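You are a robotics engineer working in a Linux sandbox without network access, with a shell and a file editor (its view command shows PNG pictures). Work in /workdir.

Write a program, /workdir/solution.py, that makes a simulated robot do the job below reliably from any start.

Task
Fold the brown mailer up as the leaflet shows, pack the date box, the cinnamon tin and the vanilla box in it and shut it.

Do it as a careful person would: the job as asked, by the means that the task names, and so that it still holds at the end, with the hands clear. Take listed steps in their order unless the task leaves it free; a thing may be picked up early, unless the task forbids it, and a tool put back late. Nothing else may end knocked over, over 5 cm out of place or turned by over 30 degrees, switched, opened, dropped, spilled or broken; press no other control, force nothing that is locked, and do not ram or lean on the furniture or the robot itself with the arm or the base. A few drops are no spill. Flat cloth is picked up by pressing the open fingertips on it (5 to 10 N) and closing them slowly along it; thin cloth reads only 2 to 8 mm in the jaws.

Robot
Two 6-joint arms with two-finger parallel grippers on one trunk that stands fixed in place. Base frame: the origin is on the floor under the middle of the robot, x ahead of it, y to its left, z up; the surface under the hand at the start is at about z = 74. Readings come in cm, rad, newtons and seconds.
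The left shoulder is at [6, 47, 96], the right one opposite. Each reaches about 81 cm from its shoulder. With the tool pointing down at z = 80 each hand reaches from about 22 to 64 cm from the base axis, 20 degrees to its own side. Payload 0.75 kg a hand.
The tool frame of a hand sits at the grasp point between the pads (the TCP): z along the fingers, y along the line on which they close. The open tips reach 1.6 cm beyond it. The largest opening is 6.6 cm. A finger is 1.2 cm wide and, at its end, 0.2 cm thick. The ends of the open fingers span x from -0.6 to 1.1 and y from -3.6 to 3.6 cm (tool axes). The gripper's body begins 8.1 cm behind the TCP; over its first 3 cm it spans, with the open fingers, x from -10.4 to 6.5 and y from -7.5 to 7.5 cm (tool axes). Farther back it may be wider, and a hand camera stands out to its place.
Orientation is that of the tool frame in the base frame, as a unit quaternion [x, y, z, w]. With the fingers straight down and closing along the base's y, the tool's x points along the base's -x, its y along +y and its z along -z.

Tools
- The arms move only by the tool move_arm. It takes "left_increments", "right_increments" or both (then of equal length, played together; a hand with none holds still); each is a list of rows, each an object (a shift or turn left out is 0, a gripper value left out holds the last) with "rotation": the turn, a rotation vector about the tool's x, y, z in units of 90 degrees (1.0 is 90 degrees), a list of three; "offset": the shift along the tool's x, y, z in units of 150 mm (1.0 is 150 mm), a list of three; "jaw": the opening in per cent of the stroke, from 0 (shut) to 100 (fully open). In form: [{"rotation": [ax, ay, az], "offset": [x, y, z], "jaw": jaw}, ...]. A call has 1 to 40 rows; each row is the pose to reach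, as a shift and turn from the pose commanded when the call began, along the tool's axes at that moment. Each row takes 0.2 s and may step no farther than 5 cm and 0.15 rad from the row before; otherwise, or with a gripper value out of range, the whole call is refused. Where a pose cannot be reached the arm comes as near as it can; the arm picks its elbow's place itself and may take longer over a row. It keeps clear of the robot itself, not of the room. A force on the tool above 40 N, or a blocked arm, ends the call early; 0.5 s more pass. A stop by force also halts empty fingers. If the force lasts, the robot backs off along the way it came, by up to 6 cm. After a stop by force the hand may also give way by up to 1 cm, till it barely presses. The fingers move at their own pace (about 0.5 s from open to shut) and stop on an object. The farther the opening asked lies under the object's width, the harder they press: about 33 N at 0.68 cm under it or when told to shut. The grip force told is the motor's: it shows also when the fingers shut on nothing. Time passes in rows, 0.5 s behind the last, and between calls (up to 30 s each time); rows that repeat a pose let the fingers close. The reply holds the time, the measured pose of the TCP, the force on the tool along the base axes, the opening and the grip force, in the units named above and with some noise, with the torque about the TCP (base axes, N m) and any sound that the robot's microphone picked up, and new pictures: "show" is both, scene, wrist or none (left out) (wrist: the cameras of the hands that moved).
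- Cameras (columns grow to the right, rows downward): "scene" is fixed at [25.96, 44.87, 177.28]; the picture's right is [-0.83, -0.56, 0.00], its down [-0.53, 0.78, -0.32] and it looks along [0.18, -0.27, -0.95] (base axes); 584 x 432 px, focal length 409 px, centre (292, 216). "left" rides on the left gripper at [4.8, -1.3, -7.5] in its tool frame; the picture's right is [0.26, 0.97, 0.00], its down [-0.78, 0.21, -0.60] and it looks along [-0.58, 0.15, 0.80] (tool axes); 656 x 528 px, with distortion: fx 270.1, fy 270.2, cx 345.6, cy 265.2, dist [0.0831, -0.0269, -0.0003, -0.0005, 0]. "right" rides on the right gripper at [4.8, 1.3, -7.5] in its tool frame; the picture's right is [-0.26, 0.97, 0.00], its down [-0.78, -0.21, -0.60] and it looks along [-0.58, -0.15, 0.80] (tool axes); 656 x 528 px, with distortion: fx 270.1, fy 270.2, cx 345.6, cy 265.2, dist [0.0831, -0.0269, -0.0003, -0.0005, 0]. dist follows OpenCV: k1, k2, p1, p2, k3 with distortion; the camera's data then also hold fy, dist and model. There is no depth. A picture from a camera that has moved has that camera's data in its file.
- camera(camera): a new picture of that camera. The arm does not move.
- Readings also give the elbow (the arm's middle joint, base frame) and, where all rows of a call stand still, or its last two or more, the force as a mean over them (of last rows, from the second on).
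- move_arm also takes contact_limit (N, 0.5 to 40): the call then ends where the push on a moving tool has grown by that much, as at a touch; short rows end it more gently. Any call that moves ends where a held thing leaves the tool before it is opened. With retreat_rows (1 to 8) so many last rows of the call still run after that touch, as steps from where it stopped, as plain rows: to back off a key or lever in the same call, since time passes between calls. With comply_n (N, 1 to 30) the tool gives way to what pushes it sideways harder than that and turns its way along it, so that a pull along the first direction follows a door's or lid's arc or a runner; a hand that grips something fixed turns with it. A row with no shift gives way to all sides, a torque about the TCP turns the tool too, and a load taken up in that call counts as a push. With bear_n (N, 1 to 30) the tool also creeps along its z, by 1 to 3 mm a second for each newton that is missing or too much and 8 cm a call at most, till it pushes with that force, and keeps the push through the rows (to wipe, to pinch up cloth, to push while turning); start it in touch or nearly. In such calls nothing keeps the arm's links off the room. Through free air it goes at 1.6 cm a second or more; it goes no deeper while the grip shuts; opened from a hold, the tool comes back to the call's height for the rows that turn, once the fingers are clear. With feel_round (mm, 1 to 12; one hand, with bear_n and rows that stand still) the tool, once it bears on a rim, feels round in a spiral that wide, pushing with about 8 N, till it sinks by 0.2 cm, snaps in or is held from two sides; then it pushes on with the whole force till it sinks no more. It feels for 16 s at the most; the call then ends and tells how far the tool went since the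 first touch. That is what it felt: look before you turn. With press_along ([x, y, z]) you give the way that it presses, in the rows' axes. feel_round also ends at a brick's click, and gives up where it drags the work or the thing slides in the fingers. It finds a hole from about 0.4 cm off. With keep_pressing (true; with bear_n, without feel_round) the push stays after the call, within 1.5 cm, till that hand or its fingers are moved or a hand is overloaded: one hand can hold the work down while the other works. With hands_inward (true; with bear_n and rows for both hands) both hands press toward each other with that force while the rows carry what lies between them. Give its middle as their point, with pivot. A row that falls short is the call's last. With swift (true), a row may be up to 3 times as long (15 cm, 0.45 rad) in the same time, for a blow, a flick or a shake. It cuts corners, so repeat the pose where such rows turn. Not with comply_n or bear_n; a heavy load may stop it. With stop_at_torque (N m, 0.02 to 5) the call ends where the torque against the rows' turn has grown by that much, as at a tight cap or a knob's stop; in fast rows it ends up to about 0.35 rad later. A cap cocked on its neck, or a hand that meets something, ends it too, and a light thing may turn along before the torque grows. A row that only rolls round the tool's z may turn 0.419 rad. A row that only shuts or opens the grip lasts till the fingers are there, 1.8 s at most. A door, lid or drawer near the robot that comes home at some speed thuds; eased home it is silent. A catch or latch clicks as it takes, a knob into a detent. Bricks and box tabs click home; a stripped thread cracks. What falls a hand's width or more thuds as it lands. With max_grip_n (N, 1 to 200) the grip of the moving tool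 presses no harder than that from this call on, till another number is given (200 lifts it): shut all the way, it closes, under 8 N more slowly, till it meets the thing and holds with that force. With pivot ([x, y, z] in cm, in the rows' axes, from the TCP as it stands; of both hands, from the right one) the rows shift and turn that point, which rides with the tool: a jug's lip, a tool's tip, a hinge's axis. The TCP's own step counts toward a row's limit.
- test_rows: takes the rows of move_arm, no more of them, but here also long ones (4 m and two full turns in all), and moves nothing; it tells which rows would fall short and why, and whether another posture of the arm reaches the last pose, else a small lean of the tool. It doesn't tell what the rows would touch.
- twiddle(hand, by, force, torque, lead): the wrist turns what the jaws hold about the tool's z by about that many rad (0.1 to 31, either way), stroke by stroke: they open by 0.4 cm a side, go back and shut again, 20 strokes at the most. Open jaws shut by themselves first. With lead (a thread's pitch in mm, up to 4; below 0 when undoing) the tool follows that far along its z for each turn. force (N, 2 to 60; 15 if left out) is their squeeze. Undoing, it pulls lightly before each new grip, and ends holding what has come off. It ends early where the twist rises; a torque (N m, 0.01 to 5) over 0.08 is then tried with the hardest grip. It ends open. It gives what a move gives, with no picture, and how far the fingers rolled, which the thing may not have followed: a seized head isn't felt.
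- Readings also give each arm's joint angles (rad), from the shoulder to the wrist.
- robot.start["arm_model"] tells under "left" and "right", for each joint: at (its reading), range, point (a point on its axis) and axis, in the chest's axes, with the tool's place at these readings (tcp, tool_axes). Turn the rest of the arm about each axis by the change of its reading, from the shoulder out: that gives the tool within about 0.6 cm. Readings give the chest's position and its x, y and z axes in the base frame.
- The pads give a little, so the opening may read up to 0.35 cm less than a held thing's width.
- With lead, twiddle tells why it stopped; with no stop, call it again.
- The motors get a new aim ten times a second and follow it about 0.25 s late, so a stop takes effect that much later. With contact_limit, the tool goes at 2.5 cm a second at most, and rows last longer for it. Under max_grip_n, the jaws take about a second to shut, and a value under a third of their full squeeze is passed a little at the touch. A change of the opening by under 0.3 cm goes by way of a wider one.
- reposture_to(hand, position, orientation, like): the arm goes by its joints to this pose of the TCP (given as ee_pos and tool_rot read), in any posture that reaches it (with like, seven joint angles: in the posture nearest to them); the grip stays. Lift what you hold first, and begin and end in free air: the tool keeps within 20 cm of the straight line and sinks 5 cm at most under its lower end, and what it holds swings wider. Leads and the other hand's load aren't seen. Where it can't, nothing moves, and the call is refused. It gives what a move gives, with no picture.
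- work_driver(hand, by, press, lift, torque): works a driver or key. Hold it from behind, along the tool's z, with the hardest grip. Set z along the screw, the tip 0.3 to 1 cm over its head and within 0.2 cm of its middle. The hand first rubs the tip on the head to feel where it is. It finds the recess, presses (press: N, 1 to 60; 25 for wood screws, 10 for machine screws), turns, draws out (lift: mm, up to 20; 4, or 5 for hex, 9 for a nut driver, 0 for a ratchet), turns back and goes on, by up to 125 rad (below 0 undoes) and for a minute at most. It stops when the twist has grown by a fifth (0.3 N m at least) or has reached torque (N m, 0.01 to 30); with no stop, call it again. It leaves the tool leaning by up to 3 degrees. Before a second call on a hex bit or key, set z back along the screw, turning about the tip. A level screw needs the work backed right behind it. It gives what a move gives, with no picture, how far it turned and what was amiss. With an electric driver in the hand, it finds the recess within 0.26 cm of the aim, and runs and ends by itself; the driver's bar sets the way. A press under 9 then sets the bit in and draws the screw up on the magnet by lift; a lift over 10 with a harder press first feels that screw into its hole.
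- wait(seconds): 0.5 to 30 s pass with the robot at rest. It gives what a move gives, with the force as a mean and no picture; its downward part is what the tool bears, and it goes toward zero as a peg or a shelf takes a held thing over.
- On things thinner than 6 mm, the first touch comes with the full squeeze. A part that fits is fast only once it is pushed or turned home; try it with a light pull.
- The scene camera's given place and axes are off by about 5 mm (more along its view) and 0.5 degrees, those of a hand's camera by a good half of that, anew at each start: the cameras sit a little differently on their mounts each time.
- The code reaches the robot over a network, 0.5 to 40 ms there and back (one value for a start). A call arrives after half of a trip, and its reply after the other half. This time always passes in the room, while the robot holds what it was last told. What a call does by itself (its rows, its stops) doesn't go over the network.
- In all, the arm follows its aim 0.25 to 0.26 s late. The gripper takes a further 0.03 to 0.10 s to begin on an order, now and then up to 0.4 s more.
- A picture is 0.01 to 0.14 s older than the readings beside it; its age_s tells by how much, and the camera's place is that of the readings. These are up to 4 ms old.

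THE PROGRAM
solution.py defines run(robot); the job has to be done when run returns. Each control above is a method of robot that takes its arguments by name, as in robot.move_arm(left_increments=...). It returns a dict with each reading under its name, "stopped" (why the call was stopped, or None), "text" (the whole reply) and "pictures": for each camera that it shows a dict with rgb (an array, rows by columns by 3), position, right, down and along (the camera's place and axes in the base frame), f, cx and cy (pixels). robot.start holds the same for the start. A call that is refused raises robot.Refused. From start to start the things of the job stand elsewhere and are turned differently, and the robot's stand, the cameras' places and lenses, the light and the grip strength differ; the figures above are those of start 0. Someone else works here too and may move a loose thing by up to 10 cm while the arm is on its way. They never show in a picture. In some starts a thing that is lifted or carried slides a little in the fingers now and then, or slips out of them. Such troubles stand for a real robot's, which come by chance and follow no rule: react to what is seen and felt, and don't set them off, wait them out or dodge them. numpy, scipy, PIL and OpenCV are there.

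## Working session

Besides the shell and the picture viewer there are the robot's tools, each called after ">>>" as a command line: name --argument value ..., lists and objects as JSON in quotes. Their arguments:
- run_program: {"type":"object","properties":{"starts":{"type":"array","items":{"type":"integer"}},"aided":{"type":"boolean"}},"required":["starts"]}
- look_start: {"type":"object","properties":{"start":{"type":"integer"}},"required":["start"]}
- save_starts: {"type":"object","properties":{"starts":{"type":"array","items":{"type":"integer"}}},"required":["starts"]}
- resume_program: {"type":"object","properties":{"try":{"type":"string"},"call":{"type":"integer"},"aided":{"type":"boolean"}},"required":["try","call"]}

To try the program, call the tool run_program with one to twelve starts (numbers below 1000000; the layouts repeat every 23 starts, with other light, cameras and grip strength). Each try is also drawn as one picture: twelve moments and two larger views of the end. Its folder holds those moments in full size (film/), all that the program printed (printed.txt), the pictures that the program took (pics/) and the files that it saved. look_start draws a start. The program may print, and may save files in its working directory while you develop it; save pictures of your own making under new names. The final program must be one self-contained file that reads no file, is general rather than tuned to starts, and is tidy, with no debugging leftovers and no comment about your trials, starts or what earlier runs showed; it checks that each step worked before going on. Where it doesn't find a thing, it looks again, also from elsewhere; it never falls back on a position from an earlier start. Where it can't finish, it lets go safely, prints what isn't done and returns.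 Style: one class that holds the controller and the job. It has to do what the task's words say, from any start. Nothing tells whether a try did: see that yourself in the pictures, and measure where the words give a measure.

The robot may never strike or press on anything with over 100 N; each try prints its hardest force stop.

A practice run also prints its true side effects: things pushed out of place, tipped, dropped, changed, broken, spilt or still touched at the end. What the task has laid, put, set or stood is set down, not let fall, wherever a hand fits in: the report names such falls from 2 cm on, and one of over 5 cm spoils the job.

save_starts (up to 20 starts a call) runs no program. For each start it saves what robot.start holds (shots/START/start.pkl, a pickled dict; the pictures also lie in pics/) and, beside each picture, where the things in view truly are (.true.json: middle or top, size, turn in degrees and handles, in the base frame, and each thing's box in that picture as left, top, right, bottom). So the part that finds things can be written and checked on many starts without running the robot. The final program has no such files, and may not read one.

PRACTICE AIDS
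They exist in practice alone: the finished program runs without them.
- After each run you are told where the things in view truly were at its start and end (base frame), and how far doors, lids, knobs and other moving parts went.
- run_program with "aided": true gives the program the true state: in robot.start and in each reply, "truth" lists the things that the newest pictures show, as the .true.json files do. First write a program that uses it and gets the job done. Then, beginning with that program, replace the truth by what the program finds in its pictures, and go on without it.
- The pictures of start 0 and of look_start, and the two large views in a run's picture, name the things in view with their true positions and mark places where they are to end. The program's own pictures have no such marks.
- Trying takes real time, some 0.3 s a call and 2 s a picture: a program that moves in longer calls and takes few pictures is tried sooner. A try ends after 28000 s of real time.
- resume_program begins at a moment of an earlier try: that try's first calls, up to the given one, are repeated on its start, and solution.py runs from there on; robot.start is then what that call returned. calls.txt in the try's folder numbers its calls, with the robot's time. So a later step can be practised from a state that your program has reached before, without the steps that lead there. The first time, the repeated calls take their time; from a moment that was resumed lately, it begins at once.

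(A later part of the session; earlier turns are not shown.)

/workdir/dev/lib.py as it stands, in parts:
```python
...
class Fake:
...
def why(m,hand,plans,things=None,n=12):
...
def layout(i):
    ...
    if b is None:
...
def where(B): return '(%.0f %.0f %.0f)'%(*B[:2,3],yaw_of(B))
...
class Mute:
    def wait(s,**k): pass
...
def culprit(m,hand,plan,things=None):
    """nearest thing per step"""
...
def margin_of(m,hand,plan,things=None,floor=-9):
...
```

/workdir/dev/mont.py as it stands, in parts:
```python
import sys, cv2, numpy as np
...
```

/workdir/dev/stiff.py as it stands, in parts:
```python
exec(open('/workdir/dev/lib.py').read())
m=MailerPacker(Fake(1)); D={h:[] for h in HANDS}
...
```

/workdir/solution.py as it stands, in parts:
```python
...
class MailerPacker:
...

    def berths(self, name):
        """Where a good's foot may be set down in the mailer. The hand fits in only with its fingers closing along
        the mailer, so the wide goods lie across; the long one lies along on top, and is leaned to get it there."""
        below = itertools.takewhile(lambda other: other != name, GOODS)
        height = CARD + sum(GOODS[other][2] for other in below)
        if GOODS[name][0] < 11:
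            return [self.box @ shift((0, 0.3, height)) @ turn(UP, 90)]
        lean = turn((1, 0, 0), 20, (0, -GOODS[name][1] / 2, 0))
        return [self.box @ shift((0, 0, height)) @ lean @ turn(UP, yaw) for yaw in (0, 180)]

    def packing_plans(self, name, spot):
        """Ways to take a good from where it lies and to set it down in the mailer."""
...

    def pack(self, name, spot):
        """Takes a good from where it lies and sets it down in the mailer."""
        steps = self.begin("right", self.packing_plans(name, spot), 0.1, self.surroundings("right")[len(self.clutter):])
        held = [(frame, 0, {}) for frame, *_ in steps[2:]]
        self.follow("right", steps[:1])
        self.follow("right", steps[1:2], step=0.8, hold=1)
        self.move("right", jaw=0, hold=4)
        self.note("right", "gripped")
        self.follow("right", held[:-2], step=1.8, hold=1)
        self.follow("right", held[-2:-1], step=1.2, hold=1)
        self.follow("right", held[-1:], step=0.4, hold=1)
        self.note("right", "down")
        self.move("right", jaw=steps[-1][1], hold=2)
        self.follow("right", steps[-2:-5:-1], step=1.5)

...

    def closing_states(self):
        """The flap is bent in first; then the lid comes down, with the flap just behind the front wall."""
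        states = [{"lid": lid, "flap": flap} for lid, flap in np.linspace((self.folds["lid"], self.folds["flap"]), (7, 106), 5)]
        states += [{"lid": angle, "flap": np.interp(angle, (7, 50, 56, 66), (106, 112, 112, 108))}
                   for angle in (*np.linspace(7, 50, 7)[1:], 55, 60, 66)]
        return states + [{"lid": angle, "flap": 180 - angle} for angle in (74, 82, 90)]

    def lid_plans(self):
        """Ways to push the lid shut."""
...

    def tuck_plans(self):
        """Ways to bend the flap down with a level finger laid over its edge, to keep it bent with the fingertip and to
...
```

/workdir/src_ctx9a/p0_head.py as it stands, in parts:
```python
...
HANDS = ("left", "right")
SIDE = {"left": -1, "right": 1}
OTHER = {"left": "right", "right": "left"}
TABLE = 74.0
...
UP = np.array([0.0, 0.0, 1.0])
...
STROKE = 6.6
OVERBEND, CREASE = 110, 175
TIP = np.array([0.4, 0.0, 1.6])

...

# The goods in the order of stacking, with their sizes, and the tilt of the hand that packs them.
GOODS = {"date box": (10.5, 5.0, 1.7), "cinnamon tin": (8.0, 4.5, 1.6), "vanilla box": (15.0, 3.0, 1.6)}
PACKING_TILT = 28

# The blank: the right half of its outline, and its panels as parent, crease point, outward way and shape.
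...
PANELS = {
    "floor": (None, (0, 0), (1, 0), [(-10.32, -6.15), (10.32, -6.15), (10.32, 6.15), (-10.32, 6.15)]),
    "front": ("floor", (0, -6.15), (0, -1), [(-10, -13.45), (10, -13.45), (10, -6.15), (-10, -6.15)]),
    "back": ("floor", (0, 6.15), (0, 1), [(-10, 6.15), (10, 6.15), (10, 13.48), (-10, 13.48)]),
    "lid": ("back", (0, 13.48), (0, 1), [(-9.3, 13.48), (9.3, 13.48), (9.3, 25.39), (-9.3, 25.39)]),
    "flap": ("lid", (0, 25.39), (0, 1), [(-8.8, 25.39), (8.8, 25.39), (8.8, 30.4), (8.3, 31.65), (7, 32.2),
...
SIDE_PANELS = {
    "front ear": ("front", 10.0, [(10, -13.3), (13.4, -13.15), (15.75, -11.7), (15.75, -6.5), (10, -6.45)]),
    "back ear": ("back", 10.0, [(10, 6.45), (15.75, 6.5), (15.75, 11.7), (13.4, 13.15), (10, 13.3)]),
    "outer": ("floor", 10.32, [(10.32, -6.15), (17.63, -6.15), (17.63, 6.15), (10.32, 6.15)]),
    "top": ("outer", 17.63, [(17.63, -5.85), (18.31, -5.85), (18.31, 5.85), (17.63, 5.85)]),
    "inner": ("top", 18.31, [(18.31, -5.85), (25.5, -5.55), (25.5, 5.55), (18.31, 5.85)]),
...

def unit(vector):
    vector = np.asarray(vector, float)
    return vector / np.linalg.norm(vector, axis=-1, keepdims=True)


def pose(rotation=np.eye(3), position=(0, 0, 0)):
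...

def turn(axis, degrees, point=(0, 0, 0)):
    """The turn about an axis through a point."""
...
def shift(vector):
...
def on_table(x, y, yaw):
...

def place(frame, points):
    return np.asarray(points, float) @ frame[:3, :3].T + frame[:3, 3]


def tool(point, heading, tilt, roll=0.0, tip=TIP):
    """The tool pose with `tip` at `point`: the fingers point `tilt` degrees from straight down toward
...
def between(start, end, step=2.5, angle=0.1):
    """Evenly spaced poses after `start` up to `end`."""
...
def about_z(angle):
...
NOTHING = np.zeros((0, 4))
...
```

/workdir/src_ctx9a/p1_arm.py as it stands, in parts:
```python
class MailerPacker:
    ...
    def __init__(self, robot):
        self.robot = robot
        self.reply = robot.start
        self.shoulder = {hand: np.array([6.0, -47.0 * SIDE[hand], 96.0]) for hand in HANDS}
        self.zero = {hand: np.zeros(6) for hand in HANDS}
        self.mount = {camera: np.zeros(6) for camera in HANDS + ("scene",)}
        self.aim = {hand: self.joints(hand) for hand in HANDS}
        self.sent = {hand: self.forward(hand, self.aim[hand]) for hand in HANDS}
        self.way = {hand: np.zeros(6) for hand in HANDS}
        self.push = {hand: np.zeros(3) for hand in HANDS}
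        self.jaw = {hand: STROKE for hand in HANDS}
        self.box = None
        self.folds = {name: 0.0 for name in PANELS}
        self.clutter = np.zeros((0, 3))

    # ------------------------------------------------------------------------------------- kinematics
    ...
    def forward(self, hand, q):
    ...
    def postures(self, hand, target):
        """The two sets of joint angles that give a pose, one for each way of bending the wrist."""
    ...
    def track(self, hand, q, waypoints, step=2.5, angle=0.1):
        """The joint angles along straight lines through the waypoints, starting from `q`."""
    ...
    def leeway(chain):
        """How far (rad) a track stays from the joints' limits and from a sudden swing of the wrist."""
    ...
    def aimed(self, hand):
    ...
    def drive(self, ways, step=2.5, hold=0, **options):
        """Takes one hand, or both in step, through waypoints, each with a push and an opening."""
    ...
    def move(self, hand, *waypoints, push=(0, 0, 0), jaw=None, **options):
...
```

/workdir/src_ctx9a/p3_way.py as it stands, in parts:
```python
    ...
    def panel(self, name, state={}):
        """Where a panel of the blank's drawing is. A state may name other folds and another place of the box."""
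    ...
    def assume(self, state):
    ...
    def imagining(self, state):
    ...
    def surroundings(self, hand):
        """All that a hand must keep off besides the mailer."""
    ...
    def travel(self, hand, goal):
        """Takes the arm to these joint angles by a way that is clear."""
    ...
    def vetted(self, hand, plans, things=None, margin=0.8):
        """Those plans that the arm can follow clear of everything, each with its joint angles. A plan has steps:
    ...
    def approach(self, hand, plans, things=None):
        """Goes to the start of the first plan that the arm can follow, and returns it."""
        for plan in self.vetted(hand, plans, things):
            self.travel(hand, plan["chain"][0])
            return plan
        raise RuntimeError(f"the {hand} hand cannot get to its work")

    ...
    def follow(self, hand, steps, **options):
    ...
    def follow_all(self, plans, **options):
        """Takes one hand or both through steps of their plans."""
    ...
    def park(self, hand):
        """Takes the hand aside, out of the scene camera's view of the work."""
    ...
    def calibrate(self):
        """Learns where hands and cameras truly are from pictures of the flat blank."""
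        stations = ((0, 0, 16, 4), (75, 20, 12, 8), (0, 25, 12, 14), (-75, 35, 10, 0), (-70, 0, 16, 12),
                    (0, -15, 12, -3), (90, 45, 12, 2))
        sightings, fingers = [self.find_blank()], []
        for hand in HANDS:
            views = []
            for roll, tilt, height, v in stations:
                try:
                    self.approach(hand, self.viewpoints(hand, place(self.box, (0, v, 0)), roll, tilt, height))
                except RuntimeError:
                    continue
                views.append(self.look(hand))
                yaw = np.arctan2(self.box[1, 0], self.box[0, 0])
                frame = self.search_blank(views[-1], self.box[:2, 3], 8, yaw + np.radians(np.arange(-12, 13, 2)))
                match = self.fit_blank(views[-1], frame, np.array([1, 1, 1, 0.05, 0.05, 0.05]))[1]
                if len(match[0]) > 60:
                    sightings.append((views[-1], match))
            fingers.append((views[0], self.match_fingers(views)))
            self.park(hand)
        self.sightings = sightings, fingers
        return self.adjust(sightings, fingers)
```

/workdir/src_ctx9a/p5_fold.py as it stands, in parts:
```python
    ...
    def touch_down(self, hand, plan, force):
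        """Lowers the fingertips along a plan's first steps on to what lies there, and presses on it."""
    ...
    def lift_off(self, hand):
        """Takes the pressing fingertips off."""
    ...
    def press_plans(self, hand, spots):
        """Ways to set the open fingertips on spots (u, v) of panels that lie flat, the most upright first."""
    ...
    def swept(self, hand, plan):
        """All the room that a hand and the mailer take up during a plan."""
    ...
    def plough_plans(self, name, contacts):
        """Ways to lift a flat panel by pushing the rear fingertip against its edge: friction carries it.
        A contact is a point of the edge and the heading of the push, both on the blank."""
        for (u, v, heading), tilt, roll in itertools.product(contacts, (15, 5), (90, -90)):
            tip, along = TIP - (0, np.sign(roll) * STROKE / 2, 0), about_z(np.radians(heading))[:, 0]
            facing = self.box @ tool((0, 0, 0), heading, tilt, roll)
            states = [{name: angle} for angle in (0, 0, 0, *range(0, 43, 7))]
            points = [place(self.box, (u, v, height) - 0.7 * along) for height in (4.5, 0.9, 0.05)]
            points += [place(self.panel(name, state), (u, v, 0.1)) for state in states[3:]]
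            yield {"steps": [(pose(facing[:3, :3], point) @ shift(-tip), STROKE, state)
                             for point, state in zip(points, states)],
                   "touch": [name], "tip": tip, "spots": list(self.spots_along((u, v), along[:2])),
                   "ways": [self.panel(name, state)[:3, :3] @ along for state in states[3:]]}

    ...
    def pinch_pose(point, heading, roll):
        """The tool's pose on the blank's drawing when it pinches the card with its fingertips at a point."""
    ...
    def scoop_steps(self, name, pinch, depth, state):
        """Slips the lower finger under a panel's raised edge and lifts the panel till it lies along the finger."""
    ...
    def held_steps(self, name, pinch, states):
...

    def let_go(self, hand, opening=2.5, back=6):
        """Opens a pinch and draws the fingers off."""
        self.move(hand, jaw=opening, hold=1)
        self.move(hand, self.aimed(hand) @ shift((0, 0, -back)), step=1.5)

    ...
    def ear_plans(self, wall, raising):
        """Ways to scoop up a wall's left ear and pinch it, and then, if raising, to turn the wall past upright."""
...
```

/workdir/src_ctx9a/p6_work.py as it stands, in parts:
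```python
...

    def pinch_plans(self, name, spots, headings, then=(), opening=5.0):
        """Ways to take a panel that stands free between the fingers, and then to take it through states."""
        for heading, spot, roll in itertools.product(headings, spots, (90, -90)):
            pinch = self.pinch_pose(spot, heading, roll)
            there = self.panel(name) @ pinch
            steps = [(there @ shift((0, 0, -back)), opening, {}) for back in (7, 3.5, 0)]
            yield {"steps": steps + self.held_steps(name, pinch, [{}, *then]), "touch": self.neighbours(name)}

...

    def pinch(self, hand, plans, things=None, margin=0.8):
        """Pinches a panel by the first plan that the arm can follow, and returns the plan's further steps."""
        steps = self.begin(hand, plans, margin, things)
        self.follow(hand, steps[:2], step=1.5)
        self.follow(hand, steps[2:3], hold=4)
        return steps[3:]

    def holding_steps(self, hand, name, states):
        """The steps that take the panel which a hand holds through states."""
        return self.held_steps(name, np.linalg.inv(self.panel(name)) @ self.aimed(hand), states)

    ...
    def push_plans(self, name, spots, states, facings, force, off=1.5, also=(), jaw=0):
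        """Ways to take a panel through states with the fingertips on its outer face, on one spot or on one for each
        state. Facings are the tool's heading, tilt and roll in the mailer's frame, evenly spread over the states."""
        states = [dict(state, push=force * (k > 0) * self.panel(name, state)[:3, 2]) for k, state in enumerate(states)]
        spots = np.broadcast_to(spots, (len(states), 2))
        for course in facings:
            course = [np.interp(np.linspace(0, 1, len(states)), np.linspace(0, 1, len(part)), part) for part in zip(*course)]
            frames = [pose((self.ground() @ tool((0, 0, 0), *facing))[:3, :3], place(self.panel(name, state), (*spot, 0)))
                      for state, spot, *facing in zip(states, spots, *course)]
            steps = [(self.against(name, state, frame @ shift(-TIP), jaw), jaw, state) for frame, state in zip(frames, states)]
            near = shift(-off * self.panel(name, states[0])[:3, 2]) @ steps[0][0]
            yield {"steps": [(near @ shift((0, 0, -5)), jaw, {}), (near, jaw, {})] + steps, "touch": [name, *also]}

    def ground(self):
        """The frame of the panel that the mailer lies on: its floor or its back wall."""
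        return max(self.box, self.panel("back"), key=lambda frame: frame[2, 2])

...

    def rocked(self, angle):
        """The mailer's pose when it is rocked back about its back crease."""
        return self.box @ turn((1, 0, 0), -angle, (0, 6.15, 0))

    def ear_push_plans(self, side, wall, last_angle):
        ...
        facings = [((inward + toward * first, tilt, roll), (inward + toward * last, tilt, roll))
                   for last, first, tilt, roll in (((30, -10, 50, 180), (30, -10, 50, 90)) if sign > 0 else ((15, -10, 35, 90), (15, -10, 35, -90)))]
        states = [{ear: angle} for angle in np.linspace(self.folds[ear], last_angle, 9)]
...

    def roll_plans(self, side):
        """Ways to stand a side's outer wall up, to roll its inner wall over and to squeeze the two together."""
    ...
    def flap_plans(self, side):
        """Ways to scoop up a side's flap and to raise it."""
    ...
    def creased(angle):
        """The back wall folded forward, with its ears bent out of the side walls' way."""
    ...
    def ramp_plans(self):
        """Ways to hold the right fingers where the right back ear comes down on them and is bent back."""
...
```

```bash
cd /workdir; python3 - <<'E'
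def cut(s,a,b): return s[:s.index(a)]+(s[s.index(b):] if b else '')
def sub(s,a,b):
    assert s.count(a)==1,(s.count(a),a); return s.replace(a,b)
p='src/p0_head.py'; s=open(p).read()
s=sub(s,'OVERBEND, CREASE = 110, 175\n','CREASE = 176\n')
s=sub(s,''', with their sizes, and the tilt of the hand that packs them.''',''', with their sizes.''')
s=sub(s,'PACKING_TILT = 28\n','''
# Where the mailer stands (x, y, heading) for each part of the work.
CREASING, FIRST_SIDE, SECOND_SIDE, PACKING = (41, 28, -106), (36, 23, -98), (35, 18, 64), (33, 11, -5)
''')
s=sub(s,'''def place(frame''','''def footing(frame):
    """The x, y and heading (rad) of a pose."""
    return np.array([*frame[:2, 3], np.arctan2(frame[1, 0], frame[0, 0])])


def place(frame''')
open(p,'w').write(s)

p='src/p1_arm.py'; s=open(p).read()
s=sub(s,"        self.clutter = np.zeros((0, 3))\n","        self.clutter = NOTHING\n        self.held = {}\n        self.locked = []\n        self.goods = {}\n        self.packed = []\n")
open(p,'w').write(s)

p='src/p3_way.py'; s=open(p).read()
s=sub(s,"yaw = np.arctan2(self.box[1, 0], self.box[0, 0])\n","yaw = footing(self.box)[2]\n")
s=sub(s,"        self.sightings = sightings, fingers\n","")
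open(p,'w').write(s)

p='src/p5_fold.py'; s=open(p).read()
s=s[:s.index("    def let_go(self")]+'''    def ear_plans(self):
        """Ways to scoop up the left back ear and to pinch it."""
        ear = "left back ear"
        for angle, entry, skew in itertools.product((45, 55), (10, 0, -15, -30), (33, 27)):
            first = self.pinch_pose((-15.75, 10.2 + entry / 25) + 3.3 * about_z(np.radians(-entry))[:2, 0], -entry, -90)
            pinch = self.pinch_pose((-12.1, 11.1), -skew, -90)
            steps = self.scoop_steps(ear, first, 3.3, {ear: angle}) + self.scoop_steps(ear, pinch, 3.3, {ear: angle})[-1:]
            yield {"steps": steps + self.held_steps(ear, pinch, [{ear: angle}]), "touch": [ear, "back"]}

    def plan_ear(self):
        """Plans for holding the blank down and for lifting its left back ear."""
        ear = "left back ear"
        contacts = [(-15.75, 11.7, -heading) for heading in (18, 26, 34, 42)] + [(-14.6, 12.4, -58), (-15.75, 9.2, 0)]
        with self.imagining({ear: max(self.folds[ear], 17)}):
            scooping = next(self.vetted("left", self.ear_plans(), self.clutter), None)
        if scooping:
            scoop = self.swept("left", scooping)
            with self.imagining({ear: 0}):
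                for plough in self.vetted("left", self.plough_plans(ear, contacts), self.clutter):
                    room = np.vstack([self.clutter, scoop, self.swept("left", plough)])
                    for holding in self.vetted("right", self.press_plans("right", plough["spots"]), room, 1.2):
                        return holding, plough
        return None
'''
open(p,'w').write(s)

p='src/p6_work.py'; s=open(p).read()
s=cut(s,"    def pinch(self, hand","    def holding_steps(")
s=cut(s,"    def ground(self)","    def rocked(self")
s=sub(s,"self.ground() @ tool","self.box @ tool")
s=sub(s,'''for last, first, tilt, roll in (((30, -10, 50, 180), (30, -10, 50, 90)) if sign > 0 else ((15, -10, 35, 90), (15, -10, 35, -90)))]''',
 '''for first, last, tilt, rolls in [(-10, 30, 50, (180, 90)) if sign > 0 else (-10, 15, 35, (90, -90))]
                   for roll in rolls]''')
q=open('src/p7_job.py').read()
s+='\n'+q[q.index("    def berths(self"):q.index("    def pack(self")]+q[q.index("    def closing_states(self"):]
open(p,'w').write(s)
E
cat > src/p7_job.py <<'E'

    # --------------------------------------------------------------------------- taking hold, letting go

    def begin(self, hand, plans, margin=0.8, things=None):
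        """Goes to the start of the first plan that the arm can follow, and returns its further steps."""
        for plan in self.vetted(hand, plans, things, margin):
            self.move(hand, jaw=plan["steps"][0][1])
            self.travel(hand, plan["chain"][0])
            self.confirm()
            return plan["steps"][1:]
        raise RuntimeError(f"the {hand} hand cannot get to its work")

    def confirm(self):
        """Makes sure that a mailer which no hand holds still stands where it was seen."""
        if not self.held:
            before = footing(self.box)
            self.observe()
            require(np.linalg.norm((footing(self.box) - before)[:2]) < 0.7, "the mailer has been moved")

    def grip(self, hand, name):
        """Checks that a panel is between the shut fingers."""
        self.held[hand] = name
        require(self.reply[f"{hand}_width"] > 0.08, f"the {name} is not in the {hand} hand")

    def pinch(self, hand, name, plans, margin=0.8, things=None):
        """Pinches a panel by the first plan that the arm can follow, and returns the plan's further steps."""
        steps = self.begin(hand, plans, margin, things)
        self.follow(hand, steps[:2], step=1.5)
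        self.follow(hand, steps[2:3], hold=4)
        self.grip(hand, name)
        return steps[3:]

    def withdraw(self, hand, back=7):
        self.move(hand, self.aimed(hand) @ shift((0, 0, -back)), step=1.5)

    def let_go(self, hand, opening=4):
        """Opens a pinch, draws the fingers off and takes the hand aside."""
        self.move(hand)
        self.move(hand, jaw=opening, hold=1)
        self.held.pop(hand, None)
        self.withdraw(hand)
        self.park(hand)

    def stations(self, station):
        """A station for the mailer, and others farther from the goods."""
        x, y, heading = station
        return [np.array([x, y + aside, np.radians(heading)]) for aside in (0, 1.5, 3, 4.5, 6, 8)]

    def routes(self, station, folds):
        """Ways for the mailer to slide to a station, as states, while creases go to these angles."""
        start = footing(self.box)
        for goal, laps, bow in itertools.product(self.stations(station), (0, 1), BOWS):
            way = goal - start
            way[2] = (way[2] + np.pi) % (2 * np.pi) - np.pi
            way[2] -= laps * np.sign(way[2]) * 2 * np.pi
            parts = np.linspace(0, 1, int(max(np.linalg.norm(way[:2]) / 3, abs(way[2]) / 0.15, 7 * bool(folds))) + 2)[1:]
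            if abs(way[2]) < 4:
                yield [{"box": on_table(*start + part * way + np.sin(np.pi * part) * np.array([*bow, 0])),
                        **{name: np.interp(part, (0, 1), (self.folds[name], angle)) for name, angle in folds.items()}}
                       for part in parts]

    def carry(self, hand, station, folds={}):
        """Slides the mailer to a station by the panel that a hand holds."""
        name = self.held[hand]
        plans = ({"steps": self.holding_steps(hand, name, states), "from": self.aim[hand], "touch": list(PANELS)}
                 for states in self.routes(station, folds))
        plan = next(self.vetted(hand, plans, margin=0.3), None)
        require(plan, "the mailer has no clear way")
        self.follow(hand, plan["steps"], step=1.5, hold=1)
        self.grip(hand, name)

    # ------------------------------------------------------------------------- the back and front walls

    def scoop_ear(self):
        """Gets the left back ear off the table and between the left fingers."""
        ear, plans = "left back ear", self.plan_ear()
        require(plans, "the blank is out of reach")
        holding, plough = plans
        self.move("right", jaw=STROKE)
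        self.move("left", jaw=STROKE)
        self.travel("right", holding["chain"][0])
        self.confirm()
        self.touch_down("right", holding, 26)
        self.held["right"] = "floor"
        for _ in range(3):
            if self.folds[ear] < 12:
                self.folds[ear] = max(self.folds[ear], np.degrees(np.arcsin(self.plough("left", plough, 18) / 5.75)) - 20)
        steps = self.begin("left", self.ear_plans(), things=self.clutter)
        self.follow("left", steps[:1], step=1.5)
        self.follow("left", steps[1:4], step=0.8)
        self.follow("left", steps[4:], step=0.7, hold=2)
        self.lift_off("right")
        del self.held["right"]
        self.grip("left", ear)
        self.park("right")

    def take_ear(self):
        ear = "left back ear"
        if self.folds["back"] < 35:
            self.scoop_ear()
        elif "left" not in self.held:
            self.pinch("left", ear, self.pinch_plans(ear, [(-12.1, 11.1)], (-33, -20), rolls=[-90]), 0.3)

    def crease_back(self):
        """Folds the back wall nearly on to the floor, so that it springs back to upright."""
        ear = "left back ear"
        self.take_ear()
        self.carry("left", CREASING, {"back": 90, ear: 0})
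        self.observe("back", ear, aloft=True)
        flat = on_table(*footing(self.box))
        states = [dict(self.creased(angle), box=flat) for angle in (90, 100, 110, 120, 130, 140, 150, 158, 165, 171, CREASE)]
        for state in states:
            force = np.interp(state["back"], (90, CREASE), (5, 15))
            state["push"] = force * (self.panel("back", state)[:3, 2] if state["back"] > 125 else -UP)
        steps = self.holding_steps("left", ear, states)
        self.follow("left", steps[:1], step=0.8)
        ramp = self.begin("right", self.ramp_plans())
        self.move("right", ramp[0][0], step=1.5, hold=1)
        self.follow("left", steps[1:], step=0.8, hold=1)
        self.robot.wait(seconds=14)
        self.follow("left", [(frame, jaw, dict(state, push=-3 * UP)) for frame, jaw, state in steps[-2::-1]], step=1, hold=1)
        self.withdraw("right")
        self.park("right")
        self.let_go("left")
        self.assume({ear: -35, "right back ear": -40})
        self.observe("back", ear, "right back ear", "left wing")
        require(self.folds["back"] > 75, "the back wall does not stand")

    def raise_front(self):
        """Rocks the mailer back, so that the right hand can pinch the front wall and stand it up."""
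        ear = "left back ear"
        self.take_ear()
        self.carry("left", FIRST_SIDE, {ear: 0})
        if self.folds["front"] < 40:
            states = [{"box": self.rocked(angle), ear: np.interp(angle, (20, 90), (0, 45))} for angle in (11, 22, 33, 44, 55)]
            self.follow("left", self.holding_steps("left", ear, states), step=1.5, hold=1)
        self.observe("back", "front", ear, "left wing", aloft=True)
        crease = place(self.box, (0, 6.15, 0))
        flat = on_table(*crease[:2], footing(self.box)[2]) @ shift((0, -6.15, 0))
        boxes = between(self.box, flat, 99, max(np.arccos(self.box[2, 2]) / 5.99, 1e-3))
        states = [{"front": angle, "box": box} for angle, box in zip(np.linspace(self.folds["front"], 91, len(boxes) + 1)[1:], boxes)]
        steps = self.pinch("right", "front", self.pinch_plans("front", [(7.3, -10.6)], (135, 125), states, STROKE), things=self.clutter)
        self.let_go("left")
        self.follow("right", steps, step=1.5, hold=1)
        self.move("right", push=-12 * UP, hold=1)
        self.observe("back", ear, "left wing")

    def turn_round(self):
        """Turns the mailer by its finished side, and gives its front wall to the right hand."""
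        plans = [{"steps": [(self.box @ tool((-9.98, -1, height), 90, 0, roll), jaw, {})
                            for height, jaw in ((12, 4), (8, 4), (3.6, 4), (3.6, 0))],
                  "touch": [f"left {name}" for name in SIDE_PANELS if name != "wing"]} for roll in (180, 0)]
        self.pinch("left", "left outer", plans, -0.5)
        if "right" in self.held:
            self.let_go("right")
        self.carry("left", SECOND_SIDE)
        self.let_go("left")
        self.observe("front", "back", "right back ear")
        self.pinch("right", "front", self.pinch_plans("front", [(-4, -11)], (60, 50, 70)))
        self.follow("right", self.holding_steps("right", "front", [{"front": 90.5, "push": -14 * UP}]), step=0.5, hold=1)
        self.observe()

    # ------------------------------------------------------------------------------------ the side walls

    def fold_ear(self, side, wall):
        """Creases an ear so far that it springs back to a right angle."""
        ear = f"{side} {wall} ear"
        steps = self.begin("left", self.ear_push_plans(side, wall, 149), -1.0)
        self.follow("left", steps, step=1.2, hold=1)
        self.robot.wait(seconds=12)
        self.follow("left", [(frame, jaw, {ear: state[ear]}) for frame, jaw, state in steps[-2:3:-1]], step=1.5)
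        self.withdraw("left")
        self.park("left")
        self.folds[ear] = 90
        self.observe(ear, wall)
        require(self.folds[ear] > 75, f"the {ear} is not in")

    def raise_flap(self, side):
        """Has the right hand lift the mailer, slips a left finger under a side's flap and creases it upward."""
        outer, resting, holding = f"{side} outer", dict(self.folds, box=self.box), self.aimed("right")
        self.move("right", shift(3.5 * UP) @ holding, step=1, hold=1)
        self.box = shift(2 * UP) @ self.box
        self.observe(outer, aloft=True)
        steps = self.begin("left", self.flap_plans(side), 0)
        self.follow("left", steps[:1], step=1.5)
        self.follow("left", steps[1:4], step=0.8, hold=1)
        self.move("right", holding, push=-15 * UP, step=1, hold=1)
        self.assume(resting)
        steps = next(self.vetted("left", self.flap_plans(side), margin=-1))["steps"]
        self.follow("left", steps[5:], step=1, hold=1)
        self.robot.wait(seconds=6)
        self.follow("left", steps[-2:5:-1], step=1.5)
        self.withdraw("left")
        self.park("left")
        self.folds[outer] = 42
        self.observe(outer)
        require(self.folds[outer] > 25, f"the {side} flap is not raised")

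    def heard(self, sound):
        return sum(line.count(sound) for line in self.reply["text"].splitlines() if line.startswith("heard"))

    def roll_side(self, side):
        """Rolls a side's inner wall over the ears and works its tabs into their slots."""
        sign, creases = SIDE[side], [f"{side} {name}" for name in ("outer", "top", "inner")]
        steps = self.begin("left", self.roll_plans(side), -0.5)
        self.follow("left", steps[:6], step=1.2)
        self.follow("left", steps[6:13], step=0.8, hold=1)
        upright = self.aimed("left")[:3, :3]
        inward = np.sign(upright[:, 1] @ self.box[:3, 0]) * -sign

        def straddling(height, gap, lean=0):
            frame = pose(upright, place(self.box, (10.47 * sign, -1, height)))
            return turn(self.box[:3, 1], sign * lean, frame[:3, 3]) @ frame @ shift((0, inward * gap / 2, 0) - TIP)

        self.drive({"left": [(straddling(3.4, 3), np.zeros(3), 3), (straddling(3.5, 2), np.zeros(3), 2)]}, 0.45)
        clicks = self.heard("click")
        self.move("left", straddling(3.6, 1.5), jaw=0, step=0.4, hold=3)
        for lean, jaw in ((4, 0), (-6, 0), (-12, 0), (-17, 0), (-12, 2.2), (-2, 1.7), (-2, 0), (-14, 0)):
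            clicks += self.heard("click")
            if clicks < 2:
                self.move("left", straddling(3.6, 0.9, lean), jaw=jaw, step=0.4, hold=2)
            else:
                break
        self.move("left", straddling(3.6, 0.8), jaw=0, step=0.4, hold=1)
        self.note("left", f"rolled: clicks {clicks}")
        self.assume(dict(zip(creases, (90, 80, 100))))
        self.let_go("left")
        self.observe(*creases, "back")
        require(self.folds[creases[0]] > 84 and sum(self.folds[name] for name in creases[1:]) > 172,
                f"the {side} wall is not locked")

    def lock_side(self, side):
        """Makes a side wall, while the right hand holds the front wall upright."""
        if side == "right":
            self.turn_round()
        else:
            self.raise_front()
        for wall in ("back", "front"):
            if self.folds[f"{side} {wall} ear"] < 75:
                self.fold_ear(side, wall)
        if self.folds[f"{side} outer"] < 25:
            self.raise_flap(side)
        self.roll_side(side)

    # -------------------------------------------------------------------------------------- the wings

    def fold_wing(self, side):
        """Creases a wing so far that it springs back to a right angle, while the other hand holds the mailer."""
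        hand, wing, inward, toward = OTHER[side], f"{side} wing", 90 + 90 * SIDE[side], -SIDE[side]
        if side not in self.held:
            spots, headings = ([(-4, -11)], (60, 50, 70)) if side == "right" else ([(0, -11), (3, -11)], (90, 110, 70))
            self.pinch(side, "front", self.pinch_plans("front", spots, headings))
            self.move(side, push=-12 * UP, hold=1)
            self.observe()
        states = [{wing: angle, "lid": lid} for angle, lid in zip(np.linspace(self.folds[wing], 148, 9),
                                                                 (0, 10, 14, 14, 14, 12, 8, 4, 0))]
        facings = [((inward - 10 * toward, 65, roll), (inward + 30 * toward, 65, roll)) for roll in (0, 180, 90, -90)]
        steps = self.begin(hand, self.push_plans(wing, (14.3 * SIDE[side], 20.7), states, facings, 3.0), 0.5)
        self.follow(hand, steps, step=1.2, hold=1)
        self.robot.wait(seconds=12)
        self.follow(hand, [(frame, jaw, {wing: state[wing]}) for frame, jaw, state in steps[-2:3:-1]], step=1.5)
        self.withdraw(hand)
        self.park(hand)
        self.assume({wing: 90, "lid": 0})
        if side == "left":
            self.carry("left", PACKING)
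        self.let_go(side)
        self.observe(wing, "lid")
        require(self.folds[wing] > 80, f"the {wing} is not folded in")

    # ------------------------------------------------------------------------------------------ packing

    def pack(self, name):
        """Takes a good from where it lies and sets it down in the mailer."""
        self.find_goods()
        steps = self.begin("right", self.packing_plans(name, self.goods[name]), 0.1, self.surroundings("right")[len(self.clutter):])
        held = [(frame, 0, {}) for frame, *_ in steps[2:]]
        self.follow("right", steps[:1])
        self.follow("right", steps[1:2], step=0.8, hold=1)
        self.move("right", jaw=0, hold=4)
        self.note("right", "gripped")
        self.follow("right", held[:-2], step=1.8, hold=1)
        self.follow("right", held[-2:-1], step=1.2, hold=1)
        self.follow("right", held[-1:], step=0.4, hold=1)
        self.note("right", "down")
        self.move("right", jaw=steps[-1][1], hold=2)
        self.follow("right", steps[-2:-5:-1], step=1.5)
        self.park("right")
        self.observe()

    # ------------------------------------------------------------------------------------------ the lid

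    def crease_flap(self):
        """Bends the tuck flap over, so far that it springs back half of the way and stays springy."""
        states = [{"flap": angle, "lid": 0.1 * angle} for angle in np.linspace(self.folds["flap"], 86, 11)[1:]]
        steps = self.pinch("left", "flap", self.pinch_plans("flap", [(-6.4, 29.8)], (-35, -25, -15), states, 4.0), 0.2)
        self.follow("left", steps, step=1.2, hold=1)
        self.robot.wait(seconds=10)
        self.follow("left", steps[-2:4:-1], step=1.5)
        self.let_go("left", 3)
        self.assume({"flap": 48, "lid": 0})
        self.observe("flap", "lid")
        require(self.folds["flap"] > 30, "the tuck flap is not creased")

    def shut_lid(self):
        """The right hand guides the flap in behind the front wall while the left one pushes the lid shut."""
        if self.folds["flap"] < 35:
            self.crease_flap()
        pushing, tucking = list(self.lid_plans()), list(self.tuck_plans())
        lid = self.begin("left", pushing, 0.3)
        self.move("left", lid[0][0], step=1.0)
        flap = self.begin("right", tucking, 0.1)
        self.follow("right", flap[:2], step=1.0, hold=1)
        self.follow("right", flap[2:6], step=0.8, hold=1)
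        self.follow("left", lid[1:2], step=0.8, hold=1)
        self.follow_all({"left": lid[2:11], "right": flap[6:]}, step=0.6, hold=1)
        self.withdraw("right")
        self.follow("left", lid[11:], step=0.6, hold=1)
        self.move("left", push=-10 * UP, hold=2)
        self.robot.wait(seconds=8)
        self.move("left")
        self.withdraw("left")
        for hand in HANDS:
            self.park(hand)
        self.observe("lid")
        require(self.folds["lid"] > 85, "the lid is not shut")

    def stages(self):
        """The parts of the job in their order, each with what it is to bring about."""
        return [("the back wall up", self.crease_back),
                *((f"the {side} wall locked", lambda side=side: self.lock_side(side)) for side in HANDS),
                *((f"the {side} wing folded", lambda side=side: self.fold_wing(side)) for side in HANDS[::-1]),
                *((f"the {name} packed", lambda name=name: self.pack(name)) for name in GOODS),
                ("the lid shut", self.shut_lid)]
E
python3 - <<'E'
def sub(s,a,b):
    assert s.count(a)==1,(s.count(a),a); return s.replace(a,b)
p='/workdir/src/p0_head.py'; s=open(p).read()
s=sub(s,'''(35, 18, 64), (33, 11, -5)
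''','''(35, 18, 64), (33, 11, -5)
BOWS = ((0, 0), (3, 0), (0, 4), (5, 5), (-4, 4), (0, 9), (8, 0), (6, 10))
''')
s=sub(s,'''def unit(vector):''','''def require(condition, otherwise):
    if not condition:
        raise RuntimeError(otherwise)


def unit(vector):''')
open(p,'w').write(s)
p='/workdir/src/p6_work.py'; s=open(p).read()
s=sub(s,"then=(), opening=5.0):","then=(), opening=5.0, rolls=(90, -90)):")
s=sub(s,"itertools.product(headings, spots, (90, -90))","itertools.product(headings, spots, rolls)")
open(p,'w').write(s)
p='/workdir/src/p5_fold.py'; s=open(p).read()
s=sub(s,'''        self.travel(hand, plan["chain"][0])
        self.move(hand, plan["path"][1], jaw=STROKE)''','''        self.travel(hand, plan["chain"][0])
        self.move(hand, plan["path"][1], jaw=STROKE)''')
open(p,'w').write(s)
p='/workdir/dev/lib.py'; s=open(p).read()
s+='''
class Walk(Dry):
    """offline walk through the whole job"""
    def observe(s,*a,**k):
        if not k.get('aloft'): s.box=on_table(*footing(s.box))
    def note(s,*a): pass
    def bear(s,*a): pass
    def plough(s,h,plan,f): s.aim[h]=plan['chain'][-1]; s.sent[h]=s.forward(h,s.aim[h]); s.move(h,shift(-2.5*plan['ways'][0]+UP)@s.aimed(h)); return 3.6
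    def grip(s,h,n): s.held[h]=n
    def find_goods(s):
        for n in GOODS:
            t=s.truth[n]; s.goods[n]=shift((0,0,t['foot_top_z'][0]-TABLE))@on_table(*t['centre'][:2],np.radians(t['yaw']))
def walker(i):
    m=layout(i); m.truth=Fake(i).truth; m.__class__=Walk; m.robot=Mute()
    for h in HANDS: m.park(h)
    return m
def walk(i,upto=99,m=None,start=0):
    import traceback
    m=m or walker(i); o='%2d %s'%(i,where(m.box))
    for k,(name,f) in list(enumerate(m.stages()))[start:upto]:
        t0=time.time()
        try: f(); o+=' | %s %.0fs'%(where(m.box) if k<3 or k==4 else k,time.time()-t0)
        except Exception as e:
            tb=traceback.extract_tb(sys.exc_info()[2]); o+=' FAIL %s: %r at %s'%(name,e,'>'.join('%s:%d'%(t.name,t.lineno) for t in tb[1:] if t.name!='<lambda>')); break
    print(o,flush=True); return m
'''
open(p,'w').write(s)
E
cd dev; cat > w.py <<'E'
from lib import *
from multiprocessing import Pool
def f(i): walk(i,int(sys.argv[2]) if len(sys.argv)>2 else 99)
if __name__=='__main__':
    with Pool(2) as p: p.map(f,eval(sys.argv[1]),1)
E
OMP_NUM_THREADS=1 OPENBLAS_NUM_THREADS=1 python3 w.py "[1,0,13,9]"
```

```text
 0 (35 30 -91) FAIL the back wall up: RuntimeError('the left hand cannot reach') at crease_back:1131>follow:656>follow_all:660>drive:333>leg:321
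 1 (35 20 -80) | (41 28 -106) 2s FAIL the left wall locked: RuntimeError('the left hand cannot get to its work') at lock_side:1249>raise_front:1144>take_ear:1114>pinch:1039>begin:1023
13 (38 11 -59) | (41 28 -106) 2s FAIL the left wall locked: RuntimeError('the left hand cannot get to its work') at lock_side:1249>raise_front:1144>take_ear:1114>pinch:1039>begin:1023
 9 (38 32 -92) FAIL the back wall up: RuntimeError('the left hand cannot reach') at crease_back:1131>follow:656>follow_all:660>drive:333>leg:321
```

```bash
cd /workdir/dev; cat > t12.py <<'E'
from lib import *
m=walk(1,1); E='left back ear'
print(m.folds['back'],m.folds[E])
for e in (-35,-10):
  m.folds[E]=e
  for hd in (-33,-20,0,-50):
    for r in (-90,90):
        p=next(m.pinch_plans(E,[(-12.1,11.1)],(hd,),rolls=[r])); print(e,hd,r,culprit(m,'left',p))
# crease feasibility map
def crease_lee(x,y,yaw,skew=33):
    m.box=on_table(x,y,np.radians(yaw)); G=m.pinch_pose((-12.1,11.1),-skew,-90)
    S=m.held_steps(E,G,[m.creased(a) for a in (90,110,130,150,165,176)])
    return max(m.leeway(m.track('left',q,[s[0] for s in S],99,9)) for q in m.postures('left',S[0][0]))
m.clutter=NOTHING
for yaw in (-90,-98,-106,-114,-122):
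    print('yaw',yaw)
    for y in (26,29,32,35):
        o=''
        for x in (35,38,41,44,47):
            l=crease_lee(x,y,yaw); r=max(margin_of(m,'right',p,NOTHING)[1] for p in m.ramp_plans())
            o+=' %5.2f/%5.2f'%(l,r)
        print('  y',y,o)
E
OMP_NUM_THREADS=1 python3 t12.py
```

```text
 1 (35 20 -80) | (41 28 -106) 1s
90 -35
-35 -33 -90 lee -0.23 Lwing 2.0 | Lwing 2.4 | Lwing 2.1 | back 1.5
-35 -33 90 lee -0.24 Lwing 1.9 | Lwing 2.1 | Lwing 1.1 | Lwing 1.1
-35 -20 -90 lee -0.33 Lwing 1.2 | Lwing 1.4 | back 1.6 | back 0.9
-35 -20 90 lee -0.35 Lwing 0.9 | none 0.3 | none -1.2 | none -1.2
-35 0 -90 lee -0.44 Lwing 0.7 | Linner 0.3 | none -0.0 | none -0.0
-35 0 90 lee -0.46 none -3.3 | none -4.0 | none -4.6 | none -4.6
-35 -50 -90 lee 0.08 Lwing 2.2 | Lwing 1.5 | Lwing 0.4 | Lwing 0.4
-35 -50 90 lee 0.03 Lwing 2.3 | Lwing 1.6 | Lwing -0.2 | Lwing -0.2
-10 -33 -90 lee 0.17 Lwing 3.5 | Lwing 2.7 | Lwing 1.3 | Lwing 1.3
-10 -33 90 lee 0.15 Lwing 3.4 | Lwing 2.7 | Lwing 0.3 | Lwing 0.3
-10 -20 -90 lee -0.05 Lwing 4.4 | Linner 2.5 | Linner 1.6 | Linner 1.6
-10 -20 90 lee -0.08 none 1.0 | none -0.2 | none -1.4 | none -1.4
-10 0 -90 lee -0.46 none -0.7 | none -1.0 | none -1.0 | none -1.0
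-10 0 90 lee -0.47 none -5.3 | none -5.7 | none -5.7 | none -5.7
-10 -50 -90 lee 0.39 Lwing 1.4 | Lwing 1.4 | Lwing -0.2 | Lwing -0.2
-10 -50 90 lee 0.37 Lwing 1.5 | Lwing 1.0 | Lwing -1.5 | Lwing -1.5
yaw -90
  y 26  -0.18/ 0.23 -0.13/ 0.19 -0.07/ 0.13 -0.01/ 0.06  0.00/-0.03
  y 29  -0.12/ 0.15 -0.07/ 0.10 -0.03/ 0.03  0.02/-0.05  0.05/-0.17
  y 32  -0.06/ 0.06 -0.02/-0.00  0.02/-0.09  0.06/-0.22  0.09/-0.28
  y 35  -0.00/-0.06  0.03/-0.21  0.06/-0.28  0.10/-0.28  0.13/-0.28
yaw -98
  y 26  -0.06/ 0.27 -0.01/ 0.23  0.05/ 0.19  0.08/ 0.13  0.10/ 0.07
  y 29  -0.01/ 0.19  0.03/ 0.15  0.08/ 0.10  0.12/ 0.04  0.14/-0.04
  y 32   0.04/ 0.11  0.07/ 0.06  0.11/-0.00  0.15/-0.11  0.18/-0.28
  y 35   0.08/-0.01  0.11/-0.09  0.14/-0.24  0.17/-0.28  0.19/-0.28
yaw -106
  y 26   0.05/ 0.29  0.09/ 0.26  0.13/ 0.22  0.17/ 0.17  0.13/ 0.12
  y 29   0.08/ 0.21  0.12/ 0.17  0.16/ 0.13  0.19/ 0.08  0.11/ 0.02
  y 32   0.12/ 0.12  0.15/ 0.08  0.18/ 0.03  0.17/-0.03  0.09/-0.11
  y 35   0.15/ 0.01  0.18/-0.04  0.18/-0.14  0.12/-0.22  0.04/-0.28
yaw -114
  y 26   0.13/ 0.30  0.17/ 0.27  0.20/ 0.23  0.11/ 0.19 -0.05/ 0.13
  y 29   0.15/ 0.23  0.19/ 0.19  0.16/ 0.15  0.07/ 0.10 -0.07/ 0.04
  y 32   0.18/ 0.14  0.18/ 0.10  0.11/ 0.05  0.03/-0.01 -0.11/-0.11
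  y 35   0.19/ 0.03  0.13/-0.01  0.06/-0.07 -0.03/-0.16 -0.20/-0.29
yaw -122
  y 26   0.19/ 0.30  0.14/ 0.27  0.05/ 0.24 -0.07/ 0.20 -0.26/ 0.15
  y 29   0.18/ 0.23  0.10/ 0.19  0.02/ 0.15 -0.11/ 0.11 -0.26/ 0.06
  y 32   0.14/ 0.14  0.06/ 0.10 -0.03/ 0.05 -0.17/-0.00 -0.28/-0.08
  y 35   0.10/ 0.03  0.02/-0.01 -0.08/-0.10 -0.24/-0.25 -0.32/-0.29
```

```bash
cd /workdir; cat > dev/ed.py <<'E'
def sub(p,a,b,n=1):
    import glob
    p=glob.glob('/workdir/src/p%s*.py'%p)[0] if isinstance(p,int) else p
    s=open(p).read(); assert s.count(a)==n,(s.count(a),a); open(p,'w').write(s.replace(a,b))
def rep(p,a,b,new):
    """replace from marker a up to marker b (None = end)"""
    import glob
    p=glob.glob('/workdir/src/p%s*.py'%p)[0] if isinstance(p,int) else p
    s=open(p).read(); i=s.index(a); j=s.index(b,i+1) if b else len(s); open(p,'w').write(s[:i]+new+s[j:])
E
cd dev; python3 - <<'E'
from ed import *
sub(7,'''        self.let_go("left")
        self.assume({ear: -35, "right back ear": -40})
        self.observe("back", ear, "right back ear", "left wing")
        require(self.folds["back"] > 75, "the back wall does not stand")
''','''        self.grip("left", ear)
        self.folds["right back ear"] = -40
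        self.observe("back", "right back ear", "left wing", aloft=True)
''')
sub(7,"(-33, -20), rolls=[-90]), 0.3)","(-33, -42, -50), rolls=[-90]), 0.3)")
E
cat > t13.py <<'E'
from lib import *
for i in (0,9,1):
    m=walker(i); m.take_ear(); print(m.aim['left']); m.carry('left',CREASING,{'back':90,'left back ear':0}); print(where(m.box),m.aim['left'])
    S=m.holding_steps('left','left back ear',[m.creased(a) for a in (100,130,150,176)]); print(m.track('left',m.aim['left'],[s[0] for s in S],99,9))
E
python3 t13.py
```

```text
[-0.13  1.05  1.14  0.54  1.74 -0.53]
(41 28 -106) [-0.16  0.88  1.39  0.86  1.49 -2.38]
[[-0.16  0.88  1.39  0.86  1.49 -2.38]
 [-0.19  0.82  1.54  0.93  1.4  -2.61]
 [-0.12  0.72  1.6   0.74  1.28 -3.24]
 [-0.04  0.53  1.87  0.68  0.9  -3.61]
 [-0.14  0.51  2.22  1.49  0.7  -4.69]]
[-0.17  1.1   1.01  0.56  1.74 -0.51]
(41 28 -106) [-0.18  0.94  1.35  0.92  1.57 -2.4 ]
[[-0.18  0.94  1.35  0.92  1.57 -2.4 ]
 [-0.21  0.88  1.48  0.97  1.5  -2.63]
 [-0.13  0.79  1.5   0.72  1.41 -3.22]
 [-0.04  0.58  1.77  0.61  1.04 -3.55]
 [-0.13  0.52  2.14  1.26  0.72 -4.46]]
[-0.01  0.88  1.52 -2.39 -1.43  2.68]
(41 28 -106) [-0.16  0.88  1.39 -2.28 -1.49  0.76]
[[-0.16  0.88  1.39 -2.28 -1.49  0.76]
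 [-0.19  0.82  1.54 -2.21 -1.4   0.53]
 [-0.12  0.72  1.6  -2.4  -1.28 -0.1 ]
 [-0.04  0.53  1.87 -2.46 -0.9  -0.47]
 [-0.14  0.51  2.22 -1.65 -0.7  -1.55]]
```

```bash
cd /workdir/dev; python3 - <<'E'
from ed import *
rep(7,"    def carry(self, hand","    # ------------------------------------------------------------------------- the back and front",'''    def carry(self, hand, station, folds={}, shares=(1,)):
        """Slides the mailer to a station by the panel that a hand holds, or else a share of the way there."""
        name = self.held[hand]
        plans = ({"steps": self.holding_steps(hand, name, states[:int(share * len(states))]), "from": self.aim[hand],
                  "touch": list(PANELS), "share": share} for share in shares for states in self.routes(station, folds))
        plan = next(self.vetted(hand, plans, margin=0.3), None)
        require(plan, "the mailer has no clear way")
        self.follow(hand, plan["steps"], step=1.5, hold=1)
        self.grip(hand, name)
        return plan["share"] == 1

''')
sub(7,"{name: np.interp(part, (0, 1), (self.folds[name], angle))","{name: np.interp(part, (0, 0.7), (self.folds[name], angle))")
rep(7,"    def take_ear(self)","        flat = on_table(*footing(self.box))",'''    def take_ear(self, then=()):
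        """Gets the left back ear between the left fingers, in a way that lets them take it through these states."""
        ear = "left back ear"
        if self.folds["back"] < 25:
            self.scoop_ear()
        elif "left" not in self.held:
            self.pinch("left", ear, self.pinch_plans(ear, [(-12.1, 11.1)], (-33, -27, -42, -50), then, rolls=[-90]), 0.3)

    def fetch(self):
        """Brings the blank to where both hands can work on it, and raises its back wall halfway."""
        ear = "left back ear"
        for _ in range(4):
            self.take_ear()
            arrived = self.carry("left", CREASING, {"back": 90, ear: 5}, (1, 0.75, 0.5))
            self.robot.wait(seconds=6)
            self.follow("left", self.holding_steps("left", ear, [{"back": 66, ear: 10}, {"back": 44, ear: 15}]), step=1.2, hold=1)
            self.let_go("left")
            self.observe("back", ear)
            if arrived:
                break
        require(arrived and self.folds["back"] > 25, "the back wall is not raised")

    def crease_back(self):
        """Folds the back wall nearly on to the floor, so that it springs back to upright."""
        ear = "left back ear"
        self.take_ear([self.creased(angle) for angle in np.linspace(70, CREASE, 6)])
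        self.carry("left", CREASING, {"back": 90, ear: 0})
        self.observe("back", ear, aloft=True)
''')
sub(7,'''        return [("the back wall up", self.crease_back),''','''        return [("the blank at hand", self.fetch), ("the back wall up", self.crease_back),''')
sub('lib.py',"where(m.box) if k<3 or k==4 else k","where(m.box) if k in(0,2,3,5) else k")
E
OMP_NUM_THREADS=1 OPENBLAS_NUM_THREADS=1 timeout 550 python3 w.py "range(23)"
```

```text
 1 (35 20 -80) FAIL the blank at hand: RuntimeError('the left hand cannot reach') at fetch:1126>let_go:1053>withdraw:1046>move:341>drive:333>leg:321
 0 (35 30 -91) FAIL the blank at hand: RuntimeError('the left hand cannot reach') at fetch:1126>let_go:1053>withdraw:1046>move:341>drive:333>leg:321
 3 (28 23 -86) FAIL the blank at hand: RuntimeError('the left hand cannot reach') at fetch:1126>let_go:1053>withdraw:1046>move:341>drive:333>leg:321
 2 (40 23 -66) FAIL the blank at hand: RuntimeError('the left hand cannot reach') at fetch:1126>let_go:1053>withdraw:1046>move:341>drive:333>leg:321
 4 (31 14 -74) FAIL the blank at hand: RuntimeError('the left hand cannot reach') at fetch:1126>let_go:1053>withdraw:1046>move:341>drive:333>leg:321
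 6 (40 24 -69) FAIL the blank at hand: RuntimeError('the left hand cannot reach') at fetch:1126>let_go:1053>withdraw:1046>move:341>drive:333>leg:321
 5 (36 29 -66) FAIL the blank at hand: RuntimeError('the left hand cannot reach') at fetch:1126>let_go:1053>withdraw:1046>move:341>drive:333>leg:321
 8 (32 18 -90) FAIL the blank at hand: RuntimeError('the left hand cannot reach') at fetch:1126>let_go:1053>withdraw:1046>move:341>drive:333>leg:321
 7 (27 32 -93) FAIL the blank at hand: RuntimeError('the left hand cannot reach') at fetch:1126>let_go:1053>withdraw:1046>move:341>drive:333>leg:321
 9 (38 32 -92) FAIL the blank at hand: RuntimeError('the left hand cannot reach') at fetch:1126>let_go:1053>withdraw:1046>move:341>drive:333>leg:321
11 (32 25 -60) FAIL the blank at hand: RuntimeError('the left hand cannot reach') at fetch:1126>let_go:1053>withdraw:1046>move:341>drive:333>leg:321
12 (34 25 -87) FAIL the blank at hand: RuntimeError('the left hand cannot reach') at fetch:1126>let_go:1053>withdraw:1046>move:341>drive:333>leg:321
13 (38 11 -59) FAIL the blank at hand: RuntimeError('the left hand cannot reach') at fetch:1126>let_go:1053>withdraw:1046>move:341>drive:333>leg:321
14 (34 20 -79) FAIL the blank at hand: RuntimeError('the left hand cannot reach') at fetch:1126>let_go:1053>withdraw:1046>move:341>drive:333>leg:321
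10 (44 27 -57) FAIL the blank at hand: RuntimeError('the left hand cannot reach') at fetch:1126>let_go:1053>withdraw:1046>move:341>drive:333>leg:321
16 (34 32 -114) FAIL the blank at hand: RuntimeError('the left hand cannot reach') at fetch:1126>let_go:1053>withdraw:1046>move:341>drive:333>leg:321
17 (38 22 -66) FAIL the blank at hand: RuntimeError('the left hand cannot reach') at fetch:1126>let_go:1053>withdraw:1046>move:341>drive:333>leg:321
18 (34 29 -57) FAIL the blank at hand: RuntimeError('the left hand cannot reach') at fetch:1126>let_go:1053>withdraw:1046>move:341>drive:333>leg:321
19 (38 29 -90) FAIL the blank at hand: RuntimeError('the left hand cannot reach') at fetch:1126>let_go:1053>withdraw:1046>move:341>drive:333>leg:321
15 (44 28 -32) FAIL the blank at hand: RuntimeError('the blank is out of reach') at fetch:1122>take_ear:1114>scoop_ear:1090>require:80
21 (50 31 6) FAIL the blank at hand: RuntimeError('the blank is out of reach') at fetch:1122>take_ear:1114>scoop_ear:1090>require:80
22 (33 22 -86) FAIL the blank at hand: RuntimeError('the left hand cannot reach') at fetch:1126>let_go:1053>withdraw:1046>move:341>drive:333>leg:321
20 (41 30 -54) FAIL the blank at hand: RuntimeError('the left hand cannot reach') at fetch:1126>let_go:1053>withdraw:1046>move:341>drive:333>leg:321
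```

```bash
cd /workdir/dev; cat > t13.py <<'E'
from lib import *
m=walker(1); E='left back ear'; m.box=on_table(41,28,np.radians(-106))
for b in (40,50,60,70):
    o=''
    for e in (0,10,20,30):
        m.folds.update({'back':b,E:e}); r=[]
        for hd in (-33,-45):
            p=next(m.pinch_plans(E,[(-12.1,11.1)],(hd,),[m.creased(a) for a in np.linspace(b+10,176,7)],rolls=[-90])); r.append('%.1f/%.2f'%margin_of(m,'left',p))
        o+=' | e%d '%e+' '.join(r)
    print(b,o)
m.folds.update({'back':44,E:15}); p=next(m.pinch_plans(E,[(-12.1,11.1)],(-33,),rolls=[-90])); why(m,'left',[p])
E
python3 t13.py
```

```text
40  | e0 -9.0/-0.52 -9.0/-0.57 | e10 -9.0/-0.43 -9.0/-0.49 | e20 -9.0/-0.36 -9.0/-0.42 | e30 -9.0/-0.36 -9.0/-0.41
50  | e0 -9.0/-0.46 -9.0/-0.50 | e10 -9.0/-0.36 -9.0/-0.41 | e20 -9.0/-0.17 -9.0/-0.29 | e30 -9.0/-0.17 -9.0/-0.29
60  | e0 -9.0/-0.40 -9.0/-0.42 | e10 -9.0/-0.11 -9.0/-0.20 | e20 -9.0/-0.11 -9.0/-0.20 | e30 -9.0/-0.11 -9.0/-0.20
70  | e0 -9.0/-0.18 -9.0/-0.13 | e10 -9.0/-0.04 -9.0/-0.11 | e20 -9.0/-0.04 -9.0/-0.11 | e30 -9.0/-0.04 -9.0/-0.11
  lee -0.23 step 0 joint 1 swing 0.37
  lee -0.35 step 0 joint 4 swing 0.37
```

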